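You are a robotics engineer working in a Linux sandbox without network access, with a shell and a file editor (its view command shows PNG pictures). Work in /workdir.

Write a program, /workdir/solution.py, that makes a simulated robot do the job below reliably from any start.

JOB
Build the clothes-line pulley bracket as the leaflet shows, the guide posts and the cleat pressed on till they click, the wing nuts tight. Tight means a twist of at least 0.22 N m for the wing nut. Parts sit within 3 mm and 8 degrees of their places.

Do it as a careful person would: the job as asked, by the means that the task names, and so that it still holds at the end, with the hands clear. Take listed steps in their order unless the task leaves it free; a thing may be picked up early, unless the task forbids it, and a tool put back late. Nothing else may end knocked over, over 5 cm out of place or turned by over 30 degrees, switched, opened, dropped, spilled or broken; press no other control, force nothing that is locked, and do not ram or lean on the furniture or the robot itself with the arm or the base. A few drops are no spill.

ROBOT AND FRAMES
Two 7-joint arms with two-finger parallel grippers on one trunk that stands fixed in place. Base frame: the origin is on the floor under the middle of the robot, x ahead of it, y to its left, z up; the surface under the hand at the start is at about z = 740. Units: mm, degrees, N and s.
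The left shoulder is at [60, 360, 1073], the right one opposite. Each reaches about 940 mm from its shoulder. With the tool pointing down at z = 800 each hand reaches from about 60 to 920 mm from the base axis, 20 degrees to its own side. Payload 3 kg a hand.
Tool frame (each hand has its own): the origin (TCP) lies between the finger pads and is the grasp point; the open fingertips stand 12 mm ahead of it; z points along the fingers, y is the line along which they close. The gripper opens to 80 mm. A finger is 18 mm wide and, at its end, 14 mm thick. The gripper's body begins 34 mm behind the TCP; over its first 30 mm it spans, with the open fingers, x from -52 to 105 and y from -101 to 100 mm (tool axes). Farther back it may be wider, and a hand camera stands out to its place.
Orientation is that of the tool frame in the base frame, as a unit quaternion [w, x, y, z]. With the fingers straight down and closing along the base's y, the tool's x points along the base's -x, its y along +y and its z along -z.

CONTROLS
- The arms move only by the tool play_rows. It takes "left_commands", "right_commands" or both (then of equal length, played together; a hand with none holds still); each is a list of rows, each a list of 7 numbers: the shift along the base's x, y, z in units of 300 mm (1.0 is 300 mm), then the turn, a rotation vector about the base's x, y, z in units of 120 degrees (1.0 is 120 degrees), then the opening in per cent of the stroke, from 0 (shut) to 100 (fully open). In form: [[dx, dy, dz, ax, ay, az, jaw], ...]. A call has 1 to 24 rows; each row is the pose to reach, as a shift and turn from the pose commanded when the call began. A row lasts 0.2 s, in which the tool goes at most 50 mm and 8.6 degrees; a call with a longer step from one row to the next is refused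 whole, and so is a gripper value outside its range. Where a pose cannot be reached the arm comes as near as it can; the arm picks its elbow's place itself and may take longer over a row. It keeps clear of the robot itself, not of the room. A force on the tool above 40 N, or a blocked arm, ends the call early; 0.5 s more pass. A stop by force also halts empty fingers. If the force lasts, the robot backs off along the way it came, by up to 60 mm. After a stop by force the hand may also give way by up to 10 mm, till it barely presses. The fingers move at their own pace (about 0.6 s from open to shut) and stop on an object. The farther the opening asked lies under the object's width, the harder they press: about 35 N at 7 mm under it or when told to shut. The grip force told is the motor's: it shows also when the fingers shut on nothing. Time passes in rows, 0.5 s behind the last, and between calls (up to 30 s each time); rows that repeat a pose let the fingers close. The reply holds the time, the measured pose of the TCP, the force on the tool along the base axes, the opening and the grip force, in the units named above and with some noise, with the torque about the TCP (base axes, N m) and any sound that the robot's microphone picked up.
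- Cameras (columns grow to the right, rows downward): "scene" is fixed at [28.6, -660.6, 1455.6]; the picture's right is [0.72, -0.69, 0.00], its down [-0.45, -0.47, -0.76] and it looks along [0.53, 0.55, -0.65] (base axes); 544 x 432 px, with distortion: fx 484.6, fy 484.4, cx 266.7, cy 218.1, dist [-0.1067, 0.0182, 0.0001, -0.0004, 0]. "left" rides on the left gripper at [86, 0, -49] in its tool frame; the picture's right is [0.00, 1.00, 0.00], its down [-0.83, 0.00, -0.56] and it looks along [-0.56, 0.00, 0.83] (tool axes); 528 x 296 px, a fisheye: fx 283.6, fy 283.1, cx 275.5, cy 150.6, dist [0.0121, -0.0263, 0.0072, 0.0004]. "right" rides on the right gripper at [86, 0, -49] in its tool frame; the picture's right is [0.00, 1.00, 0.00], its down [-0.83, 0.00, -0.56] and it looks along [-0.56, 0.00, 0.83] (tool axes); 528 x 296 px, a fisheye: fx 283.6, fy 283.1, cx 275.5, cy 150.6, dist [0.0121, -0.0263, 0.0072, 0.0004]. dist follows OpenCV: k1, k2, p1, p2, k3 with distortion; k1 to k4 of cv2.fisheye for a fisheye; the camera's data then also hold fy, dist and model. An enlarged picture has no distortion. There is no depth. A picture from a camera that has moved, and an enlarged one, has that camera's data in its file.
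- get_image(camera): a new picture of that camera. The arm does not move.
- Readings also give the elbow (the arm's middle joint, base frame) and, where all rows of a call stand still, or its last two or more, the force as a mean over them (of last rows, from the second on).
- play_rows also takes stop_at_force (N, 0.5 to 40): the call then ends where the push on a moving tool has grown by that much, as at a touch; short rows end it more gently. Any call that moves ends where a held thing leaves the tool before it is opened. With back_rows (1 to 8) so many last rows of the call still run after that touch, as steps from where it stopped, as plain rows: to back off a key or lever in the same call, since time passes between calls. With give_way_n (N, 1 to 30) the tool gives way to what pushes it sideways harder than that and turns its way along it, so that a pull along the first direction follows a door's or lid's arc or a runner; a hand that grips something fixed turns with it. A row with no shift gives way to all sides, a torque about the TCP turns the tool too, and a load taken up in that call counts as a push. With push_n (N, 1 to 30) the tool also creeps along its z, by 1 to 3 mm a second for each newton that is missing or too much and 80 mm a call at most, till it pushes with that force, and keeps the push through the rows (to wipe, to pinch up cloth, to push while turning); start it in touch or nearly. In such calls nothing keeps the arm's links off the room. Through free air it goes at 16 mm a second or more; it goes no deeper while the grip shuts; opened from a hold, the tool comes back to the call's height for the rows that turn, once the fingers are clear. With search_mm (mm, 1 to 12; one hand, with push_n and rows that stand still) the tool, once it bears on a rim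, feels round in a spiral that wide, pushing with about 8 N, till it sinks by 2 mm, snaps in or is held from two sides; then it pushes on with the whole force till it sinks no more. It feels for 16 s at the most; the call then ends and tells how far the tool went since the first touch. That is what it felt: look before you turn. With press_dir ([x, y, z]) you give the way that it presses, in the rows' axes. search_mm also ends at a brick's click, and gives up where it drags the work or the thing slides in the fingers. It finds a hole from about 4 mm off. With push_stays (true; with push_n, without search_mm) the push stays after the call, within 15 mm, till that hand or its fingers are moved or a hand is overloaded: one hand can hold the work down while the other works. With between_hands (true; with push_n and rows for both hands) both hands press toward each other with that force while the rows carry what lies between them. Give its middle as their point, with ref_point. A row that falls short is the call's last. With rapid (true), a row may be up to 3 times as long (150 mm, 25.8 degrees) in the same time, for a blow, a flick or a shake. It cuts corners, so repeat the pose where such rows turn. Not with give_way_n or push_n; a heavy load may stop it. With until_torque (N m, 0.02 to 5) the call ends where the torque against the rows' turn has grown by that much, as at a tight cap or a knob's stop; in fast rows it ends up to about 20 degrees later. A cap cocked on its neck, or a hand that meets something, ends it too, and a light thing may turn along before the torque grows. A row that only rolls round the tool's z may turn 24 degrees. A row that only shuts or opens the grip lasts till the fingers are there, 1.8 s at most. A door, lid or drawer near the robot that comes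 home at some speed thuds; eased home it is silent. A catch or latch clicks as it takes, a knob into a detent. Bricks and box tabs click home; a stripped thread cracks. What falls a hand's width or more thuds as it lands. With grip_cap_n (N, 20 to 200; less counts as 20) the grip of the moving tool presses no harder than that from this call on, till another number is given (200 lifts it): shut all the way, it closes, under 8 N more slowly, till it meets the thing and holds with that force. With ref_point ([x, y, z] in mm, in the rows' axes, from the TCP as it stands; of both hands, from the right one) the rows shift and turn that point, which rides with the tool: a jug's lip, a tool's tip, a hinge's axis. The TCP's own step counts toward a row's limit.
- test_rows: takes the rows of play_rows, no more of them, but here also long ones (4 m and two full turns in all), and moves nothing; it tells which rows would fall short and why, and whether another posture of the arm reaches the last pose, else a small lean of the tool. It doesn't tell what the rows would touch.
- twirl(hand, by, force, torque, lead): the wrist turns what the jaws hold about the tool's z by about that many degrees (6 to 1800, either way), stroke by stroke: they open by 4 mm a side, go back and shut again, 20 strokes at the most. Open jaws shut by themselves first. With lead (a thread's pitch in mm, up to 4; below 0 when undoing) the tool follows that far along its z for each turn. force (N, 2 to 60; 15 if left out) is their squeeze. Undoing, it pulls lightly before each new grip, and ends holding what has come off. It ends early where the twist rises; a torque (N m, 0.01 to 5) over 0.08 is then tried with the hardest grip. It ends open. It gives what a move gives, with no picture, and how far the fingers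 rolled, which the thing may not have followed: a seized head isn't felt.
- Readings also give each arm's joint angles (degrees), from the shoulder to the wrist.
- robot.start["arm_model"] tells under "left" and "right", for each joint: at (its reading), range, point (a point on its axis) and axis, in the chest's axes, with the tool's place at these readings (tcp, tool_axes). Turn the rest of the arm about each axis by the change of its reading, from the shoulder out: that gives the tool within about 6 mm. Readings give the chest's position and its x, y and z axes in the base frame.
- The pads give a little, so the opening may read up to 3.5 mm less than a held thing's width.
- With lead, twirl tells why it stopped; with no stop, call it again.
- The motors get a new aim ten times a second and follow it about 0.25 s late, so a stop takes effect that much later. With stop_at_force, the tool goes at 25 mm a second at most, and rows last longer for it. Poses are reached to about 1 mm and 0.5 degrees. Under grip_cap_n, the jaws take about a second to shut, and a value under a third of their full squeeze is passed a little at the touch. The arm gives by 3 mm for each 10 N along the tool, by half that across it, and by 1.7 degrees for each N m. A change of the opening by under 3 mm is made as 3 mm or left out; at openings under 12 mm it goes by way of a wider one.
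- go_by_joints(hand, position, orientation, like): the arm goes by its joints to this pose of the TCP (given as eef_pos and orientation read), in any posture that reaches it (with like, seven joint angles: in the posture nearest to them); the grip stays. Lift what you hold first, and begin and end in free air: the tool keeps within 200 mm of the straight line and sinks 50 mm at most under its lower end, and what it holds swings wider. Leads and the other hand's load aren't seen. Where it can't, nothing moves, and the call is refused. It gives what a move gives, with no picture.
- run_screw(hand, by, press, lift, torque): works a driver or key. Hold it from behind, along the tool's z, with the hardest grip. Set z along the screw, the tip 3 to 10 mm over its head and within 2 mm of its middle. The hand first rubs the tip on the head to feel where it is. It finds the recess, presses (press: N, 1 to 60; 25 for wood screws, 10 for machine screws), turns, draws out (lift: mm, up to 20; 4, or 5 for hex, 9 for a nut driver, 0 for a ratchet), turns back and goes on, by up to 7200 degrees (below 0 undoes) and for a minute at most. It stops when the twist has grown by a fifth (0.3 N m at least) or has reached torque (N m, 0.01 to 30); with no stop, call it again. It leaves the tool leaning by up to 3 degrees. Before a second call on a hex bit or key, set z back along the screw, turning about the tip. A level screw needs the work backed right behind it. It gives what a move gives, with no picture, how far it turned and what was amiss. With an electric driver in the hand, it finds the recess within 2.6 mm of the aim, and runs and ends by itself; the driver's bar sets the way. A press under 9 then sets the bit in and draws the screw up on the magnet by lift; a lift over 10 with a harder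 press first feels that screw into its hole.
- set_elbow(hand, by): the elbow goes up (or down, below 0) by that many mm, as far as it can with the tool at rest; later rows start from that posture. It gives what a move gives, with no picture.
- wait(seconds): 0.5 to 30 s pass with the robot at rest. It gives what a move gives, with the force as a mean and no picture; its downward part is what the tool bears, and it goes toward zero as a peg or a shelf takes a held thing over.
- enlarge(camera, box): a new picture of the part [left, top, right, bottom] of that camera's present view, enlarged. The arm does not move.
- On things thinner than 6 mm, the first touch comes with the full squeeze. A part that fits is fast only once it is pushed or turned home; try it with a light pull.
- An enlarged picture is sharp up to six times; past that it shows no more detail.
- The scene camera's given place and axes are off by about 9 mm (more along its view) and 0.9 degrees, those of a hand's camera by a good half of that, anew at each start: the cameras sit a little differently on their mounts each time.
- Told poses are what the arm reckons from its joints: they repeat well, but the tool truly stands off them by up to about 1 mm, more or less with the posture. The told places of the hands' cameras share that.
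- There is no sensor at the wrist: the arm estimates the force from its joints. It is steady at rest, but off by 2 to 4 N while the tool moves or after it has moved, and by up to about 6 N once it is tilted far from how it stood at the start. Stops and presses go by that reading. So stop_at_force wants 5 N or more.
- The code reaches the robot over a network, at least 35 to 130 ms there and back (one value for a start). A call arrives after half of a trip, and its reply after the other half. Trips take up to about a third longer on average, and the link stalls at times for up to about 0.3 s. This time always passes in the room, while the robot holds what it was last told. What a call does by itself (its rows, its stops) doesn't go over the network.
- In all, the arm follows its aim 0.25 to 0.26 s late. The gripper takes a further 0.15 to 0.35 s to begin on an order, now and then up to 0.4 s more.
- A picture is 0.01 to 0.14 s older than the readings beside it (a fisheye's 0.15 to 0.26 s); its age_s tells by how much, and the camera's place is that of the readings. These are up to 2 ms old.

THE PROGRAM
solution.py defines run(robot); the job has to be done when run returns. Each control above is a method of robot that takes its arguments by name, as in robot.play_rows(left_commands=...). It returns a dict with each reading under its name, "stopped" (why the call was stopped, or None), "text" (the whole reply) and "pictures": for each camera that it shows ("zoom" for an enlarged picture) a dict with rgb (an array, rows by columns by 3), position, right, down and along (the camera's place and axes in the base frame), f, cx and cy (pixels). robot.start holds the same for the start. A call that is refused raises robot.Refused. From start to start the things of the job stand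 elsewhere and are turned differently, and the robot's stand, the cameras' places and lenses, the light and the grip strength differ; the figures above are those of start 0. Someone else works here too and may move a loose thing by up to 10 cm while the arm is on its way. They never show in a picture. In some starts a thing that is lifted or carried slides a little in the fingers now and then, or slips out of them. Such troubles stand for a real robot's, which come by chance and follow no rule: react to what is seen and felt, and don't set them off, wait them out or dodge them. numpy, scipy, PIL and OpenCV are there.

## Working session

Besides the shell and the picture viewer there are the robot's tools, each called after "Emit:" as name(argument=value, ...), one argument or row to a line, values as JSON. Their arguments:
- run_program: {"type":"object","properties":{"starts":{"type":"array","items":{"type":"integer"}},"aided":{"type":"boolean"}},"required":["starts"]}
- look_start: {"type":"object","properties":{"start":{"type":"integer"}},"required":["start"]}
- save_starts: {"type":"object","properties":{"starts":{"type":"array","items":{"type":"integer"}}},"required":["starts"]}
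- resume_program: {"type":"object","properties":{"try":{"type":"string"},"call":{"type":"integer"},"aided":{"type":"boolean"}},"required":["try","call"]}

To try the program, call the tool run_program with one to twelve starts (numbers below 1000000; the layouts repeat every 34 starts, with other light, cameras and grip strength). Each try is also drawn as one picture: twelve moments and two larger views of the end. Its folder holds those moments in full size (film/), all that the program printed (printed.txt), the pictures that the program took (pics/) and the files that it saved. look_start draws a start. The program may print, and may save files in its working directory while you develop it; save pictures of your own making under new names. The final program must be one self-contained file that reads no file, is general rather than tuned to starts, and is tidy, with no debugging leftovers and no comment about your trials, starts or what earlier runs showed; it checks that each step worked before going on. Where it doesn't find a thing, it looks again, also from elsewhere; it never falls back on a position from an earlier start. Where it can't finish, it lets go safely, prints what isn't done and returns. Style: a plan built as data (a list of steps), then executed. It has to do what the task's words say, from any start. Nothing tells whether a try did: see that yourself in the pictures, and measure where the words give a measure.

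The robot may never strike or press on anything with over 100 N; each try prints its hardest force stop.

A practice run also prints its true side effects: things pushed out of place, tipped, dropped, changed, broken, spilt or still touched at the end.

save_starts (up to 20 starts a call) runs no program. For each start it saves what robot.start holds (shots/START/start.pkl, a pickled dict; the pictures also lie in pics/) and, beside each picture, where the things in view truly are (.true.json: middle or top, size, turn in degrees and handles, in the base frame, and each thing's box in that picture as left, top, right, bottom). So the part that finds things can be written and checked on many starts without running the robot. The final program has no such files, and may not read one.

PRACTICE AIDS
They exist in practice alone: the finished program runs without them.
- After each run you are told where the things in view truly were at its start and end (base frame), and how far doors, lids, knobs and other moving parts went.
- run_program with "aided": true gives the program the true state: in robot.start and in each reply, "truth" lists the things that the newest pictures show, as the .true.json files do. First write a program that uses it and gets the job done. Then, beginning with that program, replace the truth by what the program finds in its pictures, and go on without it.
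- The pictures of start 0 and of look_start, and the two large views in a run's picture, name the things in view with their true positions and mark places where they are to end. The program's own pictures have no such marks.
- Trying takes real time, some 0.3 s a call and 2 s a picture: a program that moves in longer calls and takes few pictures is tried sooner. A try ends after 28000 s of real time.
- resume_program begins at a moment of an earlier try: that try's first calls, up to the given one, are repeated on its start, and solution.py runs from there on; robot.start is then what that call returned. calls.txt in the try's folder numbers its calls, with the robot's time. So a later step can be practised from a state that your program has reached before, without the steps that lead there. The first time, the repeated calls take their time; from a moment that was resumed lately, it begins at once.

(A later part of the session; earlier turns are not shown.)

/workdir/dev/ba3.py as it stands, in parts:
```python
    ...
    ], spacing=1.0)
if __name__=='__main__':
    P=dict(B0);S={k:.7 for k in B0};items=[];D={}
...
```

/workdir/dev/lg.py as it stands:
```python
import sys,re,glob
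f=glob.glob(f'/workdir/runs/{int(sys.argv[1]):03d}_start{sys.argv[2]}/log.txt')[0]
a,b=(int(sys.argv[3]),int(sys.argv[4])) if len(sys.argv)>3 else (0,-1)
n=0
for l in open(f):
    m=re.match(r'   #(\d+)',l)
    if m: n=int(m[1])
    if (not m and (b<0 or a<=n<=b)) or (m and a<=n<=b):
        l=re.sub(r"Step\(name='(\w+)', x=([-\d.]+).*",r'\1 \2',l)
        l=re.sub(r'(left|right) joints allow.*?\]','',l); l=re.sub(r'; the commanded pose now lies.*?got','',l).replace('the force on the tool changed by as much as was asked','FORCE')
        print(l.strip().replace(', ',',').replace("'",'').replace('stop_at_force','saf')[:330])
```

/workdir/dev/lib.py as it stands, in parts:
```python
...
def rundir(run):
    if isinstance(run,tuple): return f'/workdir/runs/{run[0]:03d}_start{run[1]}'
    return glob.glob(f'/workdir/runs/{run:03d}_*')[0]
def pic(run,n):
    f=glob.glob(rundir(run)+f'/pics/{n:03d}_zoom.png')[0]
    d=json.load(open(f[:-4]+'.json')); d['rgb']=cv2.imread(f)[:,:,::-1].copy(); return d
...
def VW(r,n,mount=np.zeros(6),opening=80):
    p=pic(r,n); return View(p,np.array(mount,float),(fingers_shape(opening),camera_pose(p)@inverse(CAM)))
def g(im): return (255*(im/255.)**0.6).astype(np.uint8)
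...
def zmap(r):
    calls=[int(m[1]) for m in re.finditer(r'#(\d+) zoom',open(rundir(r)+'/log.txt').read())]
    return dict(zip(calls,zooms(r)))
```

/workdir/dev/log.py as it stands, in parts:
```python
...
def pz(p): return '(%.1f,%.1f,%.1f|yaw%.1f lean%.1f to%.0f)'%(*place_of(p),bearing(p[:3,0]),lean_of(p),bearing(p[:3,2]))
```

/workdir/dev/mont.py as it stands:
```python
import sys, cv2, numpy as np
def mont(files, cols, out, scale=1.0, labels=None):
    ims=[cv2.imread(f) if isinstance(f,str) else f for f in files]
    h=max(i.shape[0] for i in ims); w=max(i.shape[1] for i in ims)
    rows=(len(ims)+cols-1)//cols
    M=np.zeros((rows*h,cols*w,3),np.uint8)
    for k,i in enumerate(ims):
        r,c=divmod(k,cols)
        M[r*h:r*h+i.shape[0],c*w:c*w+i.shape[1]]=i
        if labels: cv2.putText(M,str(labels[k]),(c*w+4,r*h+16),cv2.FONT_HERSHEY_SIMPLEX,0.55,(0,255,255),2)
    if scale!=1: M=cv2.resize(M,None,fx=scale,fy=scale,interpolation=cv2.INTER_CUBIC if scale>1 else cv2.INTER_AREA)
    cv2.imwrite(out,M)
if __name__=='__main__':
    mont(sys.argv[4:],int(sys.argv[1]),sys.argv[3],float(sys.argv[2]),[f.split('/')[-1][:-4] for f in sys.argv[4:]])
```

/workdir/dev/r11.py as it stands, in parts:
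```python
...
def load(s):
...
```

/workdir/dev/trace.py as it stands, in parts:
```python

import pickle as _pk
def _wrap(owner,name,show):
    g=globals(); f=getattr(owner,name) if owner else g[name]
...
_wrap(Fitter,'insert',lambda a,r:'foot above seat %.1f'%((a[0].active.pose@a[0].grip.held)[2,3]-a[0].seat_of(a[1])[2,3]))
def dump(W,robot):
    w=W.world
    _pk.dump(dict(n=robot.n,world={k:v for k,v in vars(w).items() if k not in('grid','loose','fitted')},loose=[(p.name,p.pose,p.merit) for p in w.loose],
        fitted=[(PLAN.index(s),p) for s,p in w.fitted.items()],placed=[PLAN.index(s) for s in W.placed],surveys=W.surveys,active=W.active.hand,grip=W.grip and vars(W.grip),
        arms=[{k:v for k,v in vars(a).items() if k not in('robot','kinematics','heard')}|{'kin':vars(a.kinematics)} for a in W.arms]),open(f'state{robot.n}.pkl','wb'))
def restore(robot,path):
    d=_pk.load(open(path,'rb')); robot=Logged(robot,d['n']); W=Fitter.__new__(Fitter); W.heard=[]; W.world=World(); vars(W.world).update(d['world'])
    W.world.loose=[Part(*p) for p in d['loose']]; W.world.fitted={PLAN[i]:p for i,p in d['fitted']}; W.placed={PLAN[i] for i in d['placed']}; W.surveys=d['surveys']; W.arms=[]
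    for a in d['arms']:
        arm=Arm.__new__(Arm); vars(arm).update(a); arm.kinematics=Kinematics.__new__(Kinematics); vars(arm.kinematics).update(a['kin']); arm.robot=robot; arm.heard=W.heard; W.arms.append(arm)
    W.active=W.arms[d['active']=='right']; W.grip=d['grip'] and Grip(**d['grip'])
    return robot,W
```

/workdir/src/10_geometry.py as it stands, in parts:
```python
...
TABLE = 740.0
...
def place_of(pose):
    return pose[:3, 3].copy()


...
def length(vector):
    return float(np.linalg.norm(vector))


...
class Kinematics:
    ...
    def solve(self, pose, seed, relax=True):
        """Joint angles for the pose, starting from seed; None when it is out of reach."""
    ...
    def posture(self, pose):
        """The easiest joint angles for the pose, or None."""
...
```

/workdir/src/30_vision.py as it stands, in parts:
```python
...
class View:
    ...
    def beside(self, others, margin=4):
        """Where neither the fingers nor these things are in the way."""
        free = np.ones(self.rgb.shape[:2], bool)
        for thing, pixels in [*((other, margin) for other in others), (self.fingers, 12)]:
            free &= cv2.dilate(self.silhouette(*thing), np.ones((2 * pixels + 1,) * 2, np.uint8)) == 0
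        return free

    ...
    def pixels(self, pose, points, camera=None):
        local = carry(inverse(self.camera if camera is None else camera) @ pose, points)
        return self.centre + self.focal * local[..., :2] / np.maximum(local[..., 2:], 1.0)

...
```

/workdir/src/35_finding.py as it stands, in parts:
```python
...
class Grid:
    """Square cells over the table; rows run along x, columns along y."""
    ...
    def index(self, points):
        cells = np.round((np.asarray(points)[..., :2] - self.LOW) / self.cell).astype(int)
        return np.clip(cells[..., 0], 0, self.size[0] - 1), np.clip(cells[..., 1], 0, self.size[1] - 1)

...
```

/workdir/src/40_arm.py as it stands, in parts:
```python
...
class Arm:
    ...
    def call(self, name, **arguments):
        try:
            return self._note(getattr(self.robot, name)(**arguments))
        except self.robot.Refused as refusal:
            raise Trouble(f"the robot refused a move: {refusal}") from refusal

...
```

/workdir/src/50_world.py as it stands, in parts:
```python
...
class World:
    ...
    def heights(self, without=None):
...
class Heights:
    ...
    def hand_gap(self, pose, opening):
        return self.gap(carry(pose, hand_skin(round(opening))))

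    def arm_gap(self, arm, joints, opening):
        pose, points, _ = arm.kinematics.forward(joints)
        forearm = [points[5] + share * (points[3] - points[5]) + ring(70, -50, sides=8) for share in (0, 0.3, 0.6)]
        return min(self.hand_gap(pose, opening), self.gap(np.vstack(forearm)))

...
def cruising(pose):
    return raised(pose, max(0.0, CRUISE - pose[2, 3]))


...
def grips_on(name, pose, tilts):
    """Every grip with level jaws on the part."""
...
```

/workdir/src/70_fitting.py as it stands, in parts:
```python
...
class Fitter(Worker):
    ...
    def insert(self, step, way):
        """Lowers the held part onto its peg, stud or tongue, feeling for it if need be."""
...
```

```bash
cd /workdir/dev && cat > show.py <<'E'
from lib import *
# show.py run start cols scale call...
r=(int(sys.argv[1]),int(sys.argv[2])); zm=zmap(r); ims=[];lab=[]
for c in sys.argv[5:]:
    a,b=(c.split('-')*2)[:2]
    for k in zm:
        if int(a)<=k<=int(b): ims.append(g(pic(r,zm[k])['rgb'][:,:,::-1])); lab.append(k)
mont(ims,int(sys.argv[3]),'/workdir/a.png',float(sys.argv[4]),lab)
E
python3 show.py 12 0 4 0.8 428-431 459-474
```

```text
(no output)
```

View /workdir/a.png

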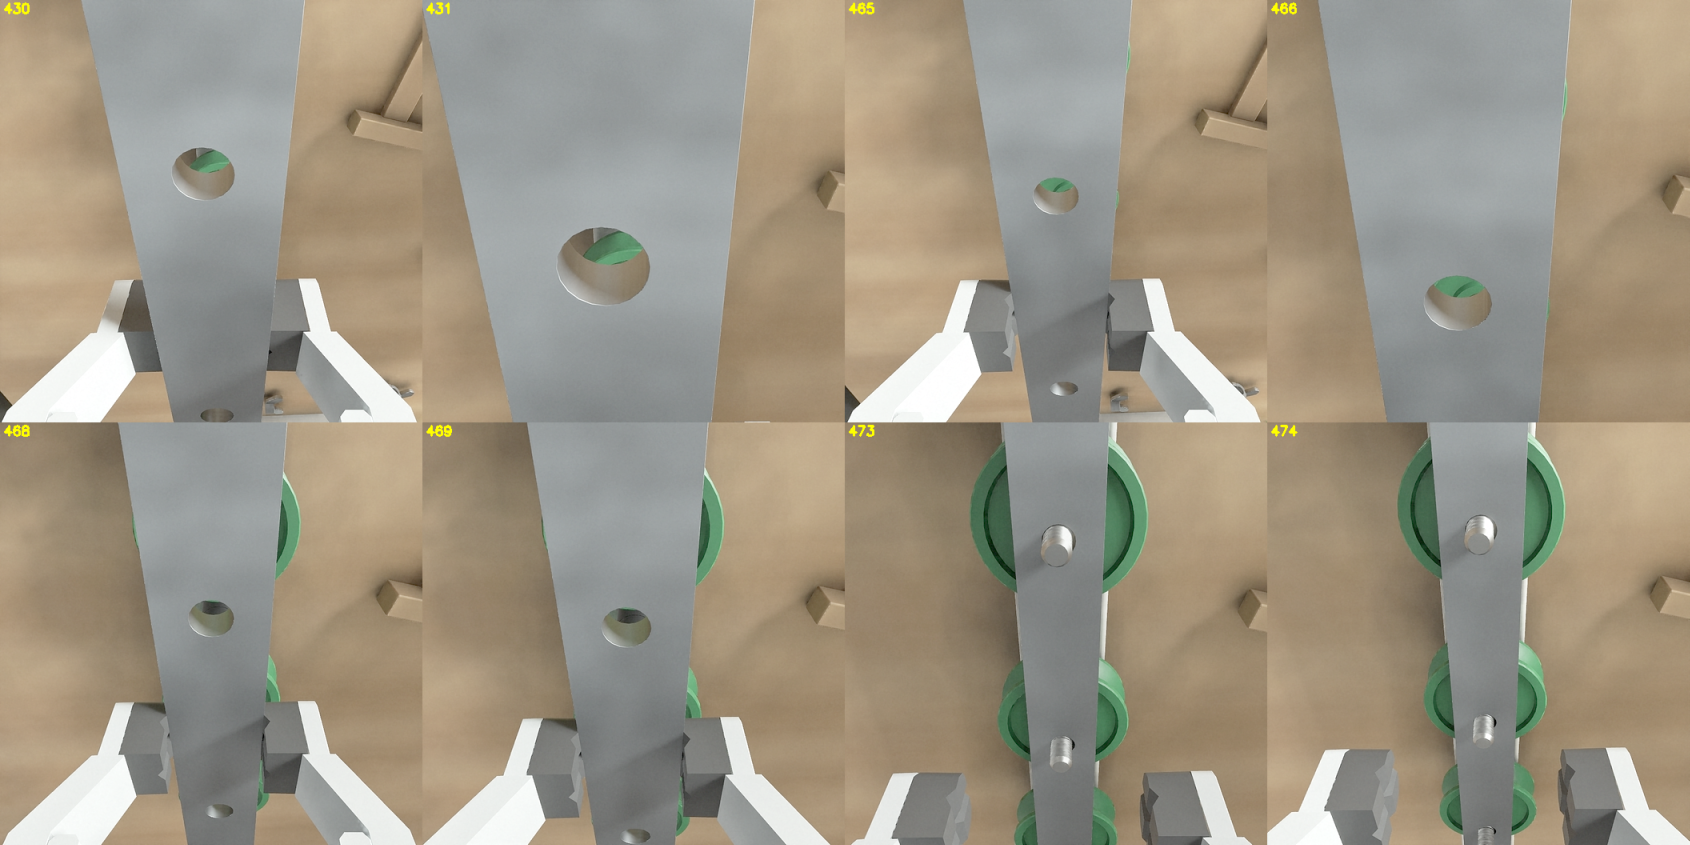

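```bash
cd /workdir/dev && sed -i "s/print(l.strip()/l=re.sub(r'stops so far.*','',l); print(l.strip()/" lg.py && python3 lg.py 12 3 240 252 | cut -c1-150 | grep -v survey; python3 lg.py 12 0 201 208 | cut -c1-130; python3 show.py 12 3 4 0.7 243-244 263-272
```

```text
#240 330.6 l play1  p=[476.2,-174.7,758.0] F=[-0.5,1.4,0.6] M=0.32 w=13.1 g=46.4
#241 332.5 l play3  p=[476.5,-175.9,890.7] F=[-0.3,-1.4,-0.4] M=0.24 w=13.1 g=46.8
pick left bush tilt 0 w=13.1
#242 334.6 l go_b  p=[476.6,100.3,890.2] F=[0.1,0.0,-0.3] M=0.35 w=13.0 g=47.9
#243 zoom left
in_hand bush 0.91 [-8.6,-0.3,7.3,-0.0,-0.8,-0.0]
#244 zoom left
measure_bracket (475.0,139.1,740.4|yaw93.4 lean0.2 to17)
TROUBLE the bush sits badly in the fingers
STEP bush -40.0 call 244 t 334.6
#245 338.2 l go_b  p=[456.2,-148.2,889.6] F=[0.4,1.9,-0.8] M=0.33 w=13.0 g=47.1
#246 339.5 l play4  p=[455.7,-148.2,788.9] F=[1.0,1.5,-1.8] M=0.27 w=13.0 g=46.6
#247 342.1 l play10 {saf: 6} p=[455.6,-147.9,764.6] F=[-0.4,0.6,1.9] M=0.34 w=13.0 g=47.4
#248 343.3 l play1  p=[455.7,-147.9,764.7] F=[-0.4,0.6,2.1] M=0.35 w=37.0 g=0.0
#249 344.6 l play3  p=[456.2,-147.8,889.9] F=[-0.1,0.6,-0.2] M=0.24 w=37.0 g=0.1
put (459.7,-155.6,740.0|yaw0.0 lean0.0 to0)
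#250 347.0 l go_b  p=[580.4,210.7,1110.2] F=[-0.8,-2.2,1.2] M=0.34 w=37.0 g=0.1
#251 348.4 l play1  p=[580.5,210.5,1110.0] F=[-0.8,-2.1,1.2] M=0.35 w=80.0 g=0.1
#252 zoom left
#201 308.9 l play3  p=[488.0,-95.1,829.1] F=[-0.5,-0.4,-0.5] M=0.08 w=29.1 g=0.1
#202 zoom left
measure_bracket (492.7,-15.8,740.2|yaw-93.2 lean0.3 to-89)
#203 zoom left
seated post 0.98 [-0.0,0.3,2.1,0.0,0.0,0.0]
#204 310.5 l play1  p=[488.1,-95.1,829.0] F=[-0.6,-0.4,-0.4] M=0.08 w=0.0 g=25.8
#205 311.5 l play2  p=[487.4,-95.0,802.4] F=[0.0,-1.4,0.8] M=0.07 w=0.0 g=26.0
#206 313.2 l play6 {saf: 7.0} p=[487.4,-95.0,794.7] F=[0.4,-1.4,1.9] M=-0.11 w=0.0 g=25.9 stopped in row 5 (left hand): FORCE
#207 315.0 l play6  p=[487.4,-95.2,794.5] F=[-2.9,2.2,12.1] M=-0.1 w=0.0 g=25.7
#208 316.8 l play6  p=[487.5,-95.4,794.4] F=[-6.2,5.9,22.8] M=-0.1 w=0.0 g=25.7
```

View /workdir/a.png

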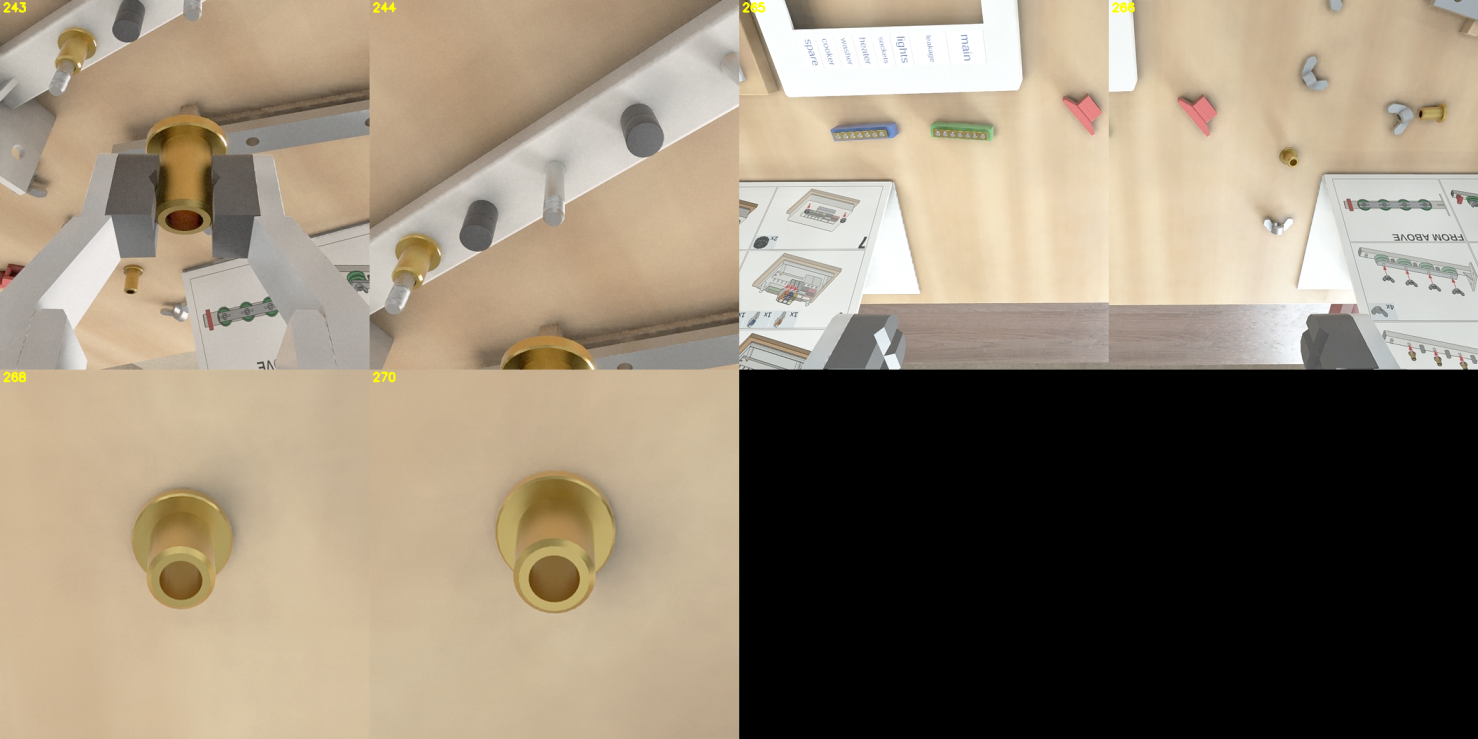

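```bash
cd /workdir && ls shots | wc -l && python3 - <<'E'
import sys; sys.path.insert(0,'dev')
from mont import mont
import glob,cv2
S=sorted(int(d.split('/')[-1]) for d in glob.glob('shots/*') if d.split('/')[-1].isdigit())[:34]
ims=[cv2.imread(glob.glob(f'shots/{s}/pics/*scene.png')[0])[20:400] for s in S]
mont(ims,6,'a.png',0.6,S)
E
```

```text
34
```

View /workdir/a.png

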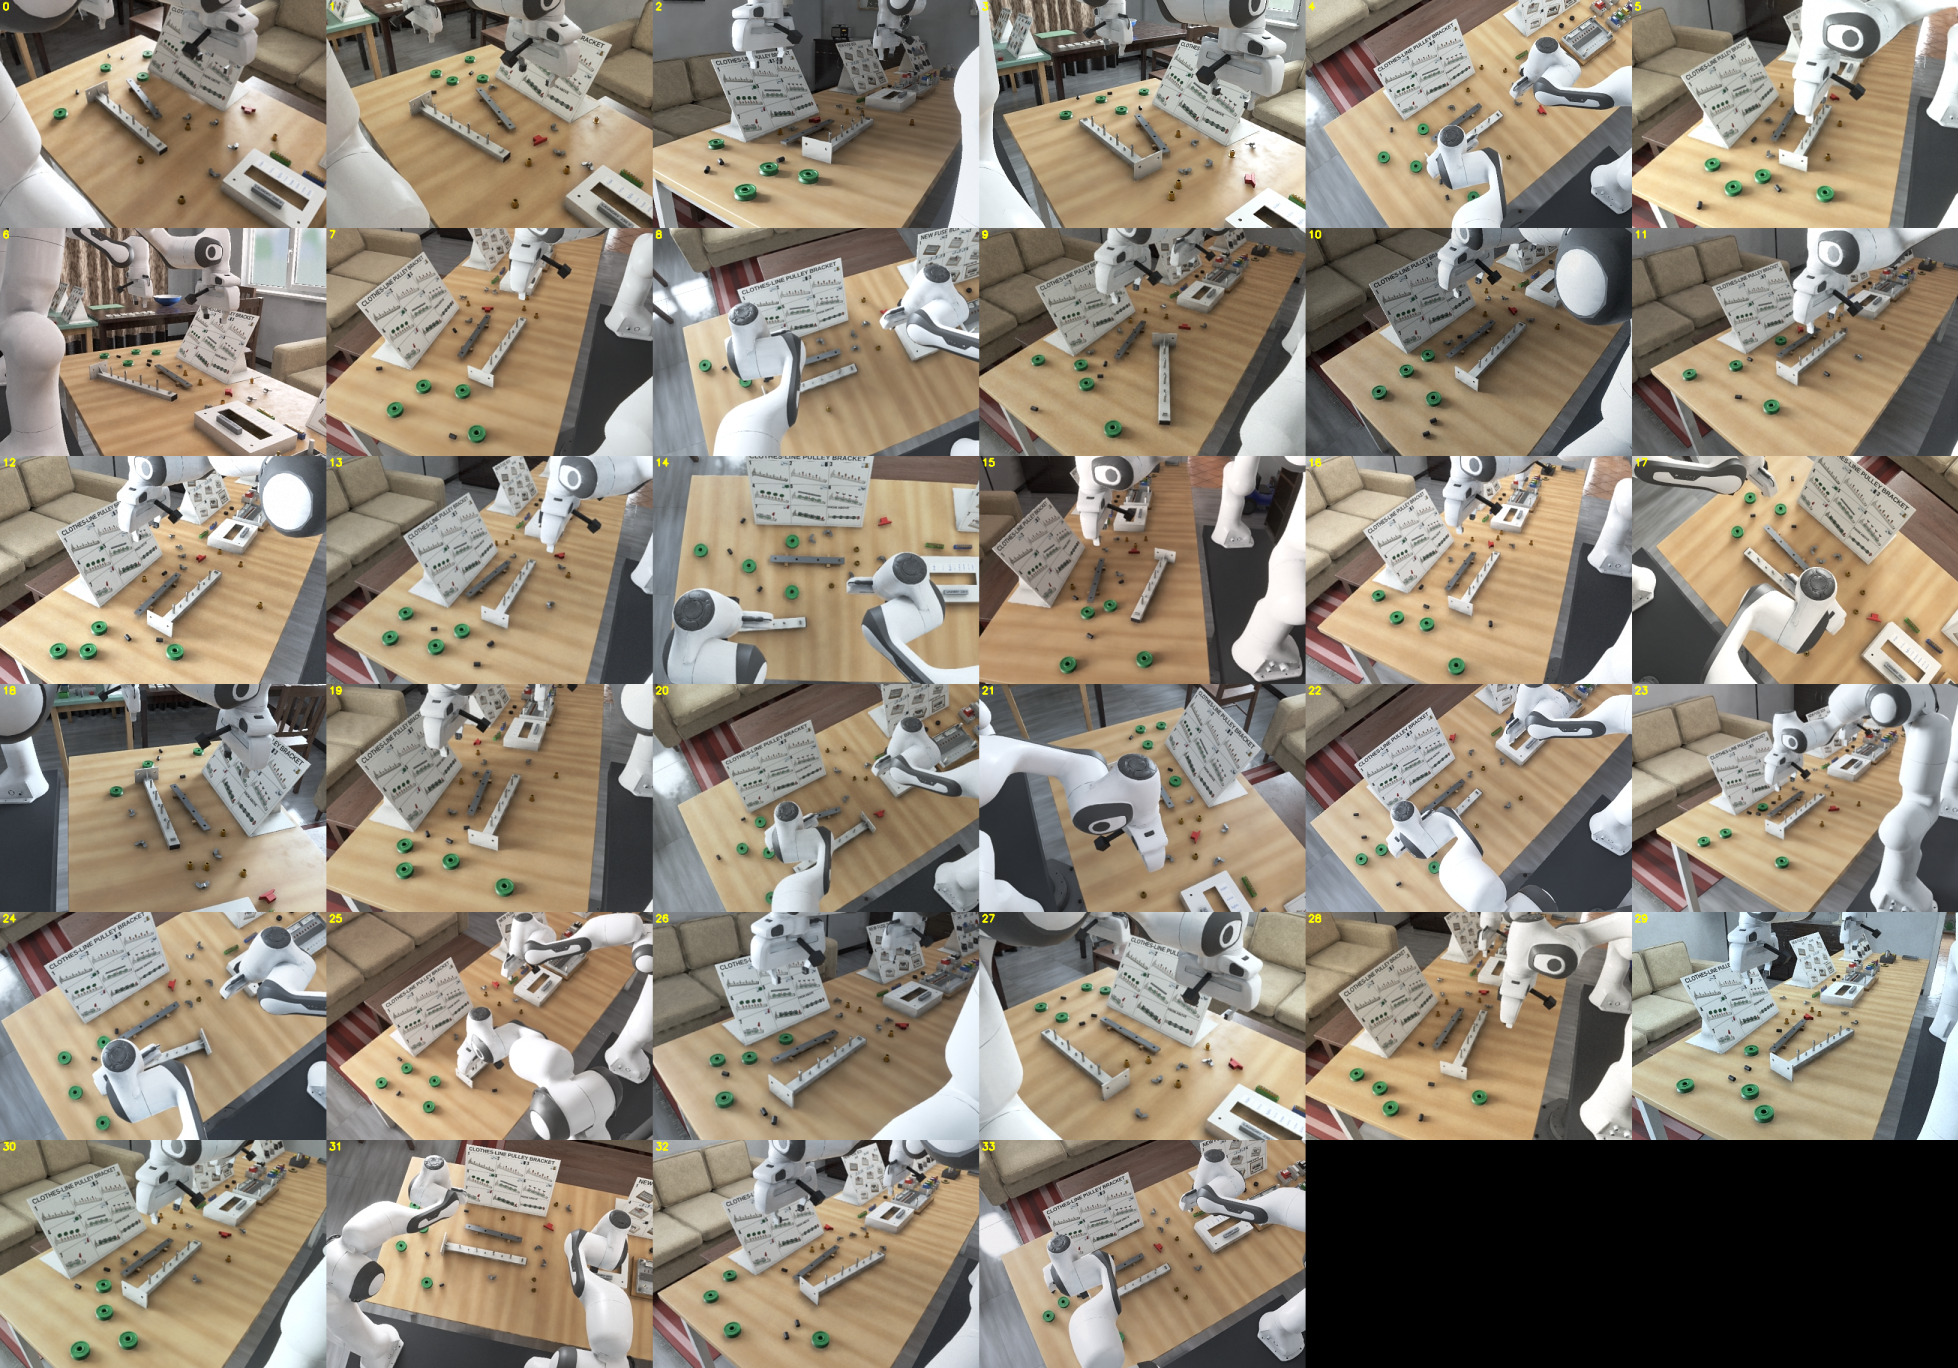

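```bash
cd /workdir/dev && cat t3.py | head -12; cat > o1.py <<'E'
from lib import *
import re
def survey_views(r,k=0):
    L=open(rundir(r)+'/log.txt').read(); zm=zmap(r); ms=[eval(m) for m in re.findall(r'camera_mount (.*)',L)]
    calls=[(int(a),h) for a,h in re.findall(r'#(\d+) zoom (\w+)',L)][:14]; hands=[calls[0][1],calls[7][1]]
    return [VW(r,zm[c],ms[hands.index(h)]) for i,(c,h) in enumerate(calls) if i%7>=3]
def ortho(views,cell=3):
    G=Grid(cell); pts=np.dstack([G.places,np.full(G.size,TABLE)]); out=np.zeros((*G.size,3)); best=np.full(G.size,1e9)
    for v in views:
        w=np.clip(v.pixels(np.eye(4),pts),-9,9999).astype(np.float32); ok=cv2.remap(v.beside([]).astype(np.float32),w,None,cv2.INTER_LINEAR)>.99
        d=np.linalg.norm(G.places-place_of(v.camera)[:2],axis=2); m=ok&(d<best); out[m]=cv2.remap(v.rgb,w,None,cv2.INTER_LINEAR)[m]; best[m]=d[m]
    return out.astype(np.uint8)[::-1,::-1,::-1].copy()
if __name__=='__main__':
    ims=[ortho(survey_views((12,s))) for s in (0,3,12,15)]
    for im in ims:
        for x in range(200,1300,200): cv2.putText(im,str(x),(0,int((1300-x)/3)),0,.4,(0,255,255))
        for y in range(-800,900,200): cv2.putText(im,'|'+str(y),(int((900-y)/3),395),0,.4,(0,255,255))
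    mont(ims,2,'/workdir/a.png',1.2)
E
python3 o1.py
```

```text
from lib import *
exec(open('log.py').read())
class Fake:
    Refused=KeyError
    def __init__(s,n): s.start=pickle.load(open(f'/workdir/shots/{n}/start.pkl','rb'))
CAL=pickle.load(open('cal8.pkl','rb'))
ims=[]
for s in [int(a) for a in sys.argv[1:]]:
    r=(8,s); z=zooms(r); W=Worker(Fake(s)); t0=time.time()
    views={a:[VW(r,n,CAL[s,h]) for n in ids] for a,h,ids in zip(W.arms,'LR',(z[:4],z[8:12]))}
    W.read_overview(views); w=W.world
    print(s,round(time.time()-t0,1),' '.join(sorted('%s:%.2f'%(p.name,p.merit) for p in w.loose)))
```

View /workdir/a.png

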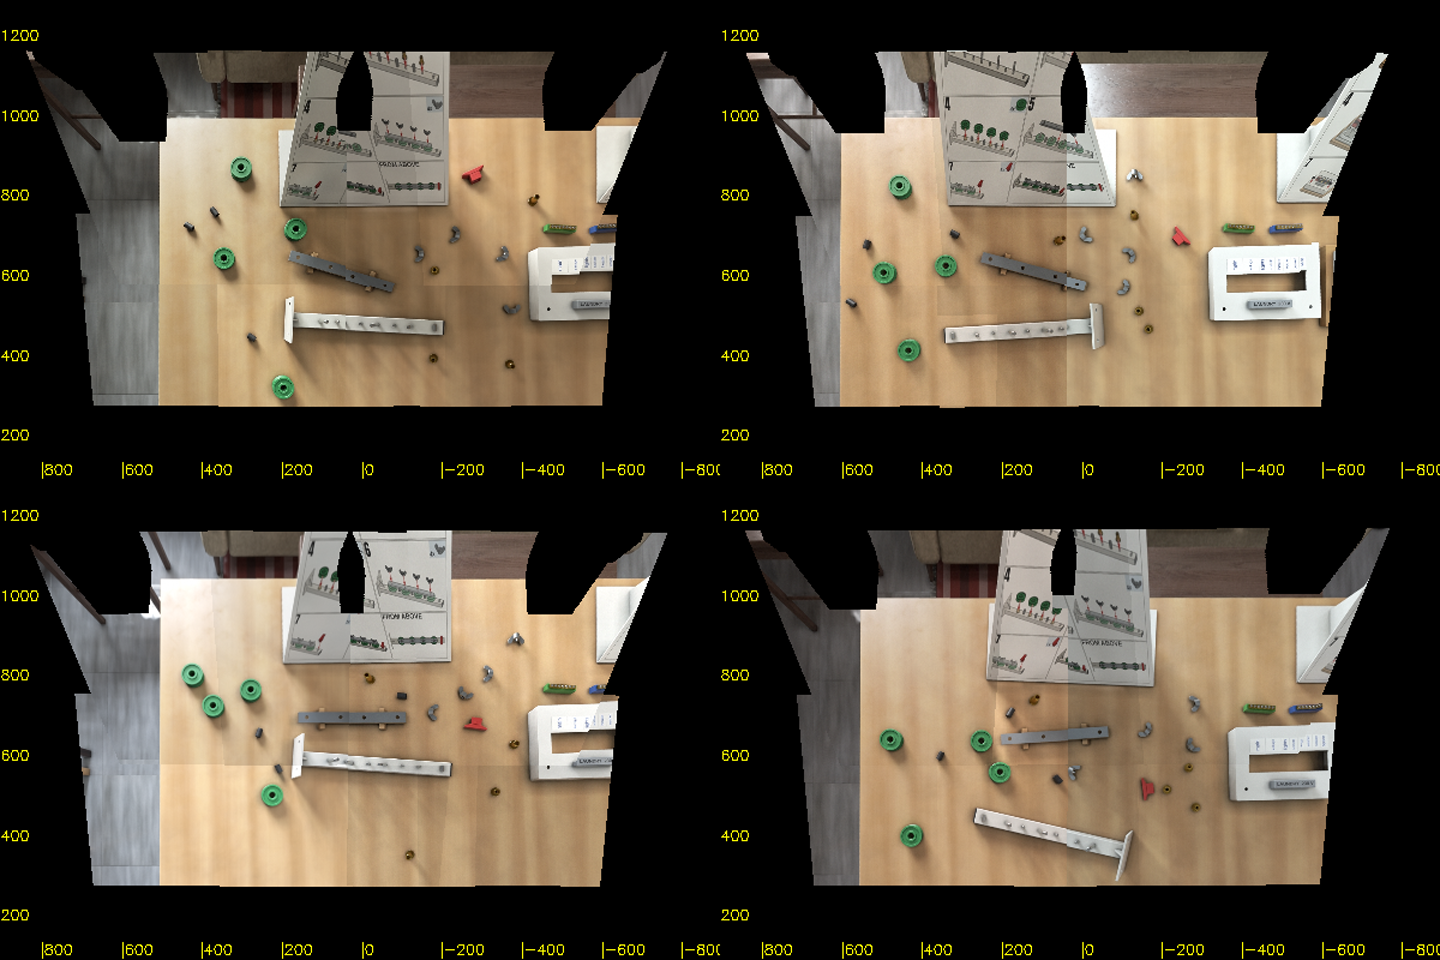

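```bash
cd /workdir/dev && cat > st.py <<'E'
from lib import *
exec(open('/workdir/dev/log.py').read())
def note(*a): pass
_src=open('/workdir/dev/trace.py').read(); exec('import pickle as _pk\n'+_src[_src.index('def dump'):])
class Fake:
    Refused=KeyError
    def __init__(s,n=0): s.start=pickle.load(open(f'/workdir/shots/{n%34}/start.pkl','rb'))
def state(r,n=None):
    fs={int(f.split('state')[-1][:-4]):f for f in glob.glob(rundir(r)+'/state*.pkl')}
    return restore(Fake(r[1]),fs[max(k for k in fs if n is None or k<=n)])[1]
def why(arm,pose,opening,heights):
    gp=heights.hand_gap(pose,opening)
    if gp<0: return f'gap{gp:.0f}'
    j=arm.kinematics.posture(pose)
    if j is None: return 'ik'
    a=arm.kinematics.solve(cruising(pose),j,relax=False)
    if a is None: return 'ik2'
    if min(j[3],a[3])<38: return 'elbow%.0f'%min(j[3],a[3])
    if heights.arm_gap(arm,j,opening)<-.5: return 'armgap'
    return 'OK'
def hmap(W,h,c,R=150):
    i,j=W.world.grid.index(np.array(c)); n=R//2
    im=cv2.applyColorMap(np.clip((h.tops-TABLE)*4,0,255).astype(np.uint8),cv2.COLORMAP_TURBO); cv2.circle(im,(int(j),int(i)),2,(255,255,255),-1)
    return cv2.resize(im[i-n:i+n,j-n:j+n][::-1,::-1],None,fx=3,fy=3,interpolation=0)
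if __name__=='__main__':
  for r,name in (((12,0),'cleat'),((12,3),'bush')):
    W=state(r); p=max((p for p in W.world.loose if p.name==name),key=lambda p:p.merit); h=W.world.heights(without=p); print(pz(p.pose),[(q.name,(q.middle-p.middle).round()) for q in W.world.loose if length(q.middle-p.middle)<70])
    rows={}
    for gr in grips_on(name,p.pose,(0,-10,15,-20,30,45,54)):
        rows.setdefault((round(gr.heading),gr.width),[]).append(f'{gr.tilt}:'+'/'.join(why(a,gr.pose,gr.opening,h) for a in W.arms))
    for k,v in rows.items(): print(k,' '.join(v))
E
python3 st.py
```

```text
(843.7,-291.5,747.5|yaw114.8 lean90.0 to25) [('cleat', array([0., 0., 0.]))]
(25, 55) 0:gap-253/gap-253 -10:gap-271/gap-271 15:gap-202/gap-202 -20:gap-287/gap-287 30:gap-88/gap-88 45:gap-65/gap-65 54:gap-47/gap-47
(-155, 55) 0:gap-169/gap-169 -10:gap-140/gap-140 15:gap-205/gap-205 -20:gap-113/gap-113 30:gap-242/gap-242 45:gap-279/gap-279 54:gap-293/gap-293
(-65, 25.5) 0:gap-259/gap-259 -10:gap-253/gap-253 15:gap-261/gap-261 -20:gap-248/gap-248 30:gap-262/gap-262 45:gap-269/gap-269 54:gap-276/gap-276
(115, 25.5) 0:gap-260/gap-260 -10:gap-257/gap-257 15:gap-247/gap-247 -20:gap-261/gap-261 30:gap-226/gap-226 45:ik/ik 54:ik/ik
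(702.2,27.3,751.2|yaw6.7 lean101.0 to-83) [('bush', array([0., 0., 0.])), ('nut', array([  4., -35.,  -1.]))]
(-83, 14) 0:gap-18/gap-18 -10:gap-26/gap-26 15:gap-10/gap-10 -20:gap-34/gap-34 30:gap-19/gap-19 45:gap-31/gap-31 54:gap-43/gap-43
(97, 14) 0:gap-18/gap-18 -10:gap-12/gap-12 15:gap-30/gap-30 -20:gap-12/gap-12 30:gap-44/gap-44 45:gap-66/gap-66 54:gap-72/gap-72
(-173, 23) 0:gap-19/gap-19 -10:gap-19/gap-19 15:gap-19/gap-19 -20:gap-19/gap-19 30:gap-19/gap-19 45:gap-144/gap-144 54:gap-193/gap-193
(7, 23) 0:gap-19/gap-19 -10:gap-45/gap-45 15:gap-19/gap-19 -20:gap-83/gap-83 30:gap-19/gap-19 45:gap-19/gap-19 54:gap-24/gap-24
```

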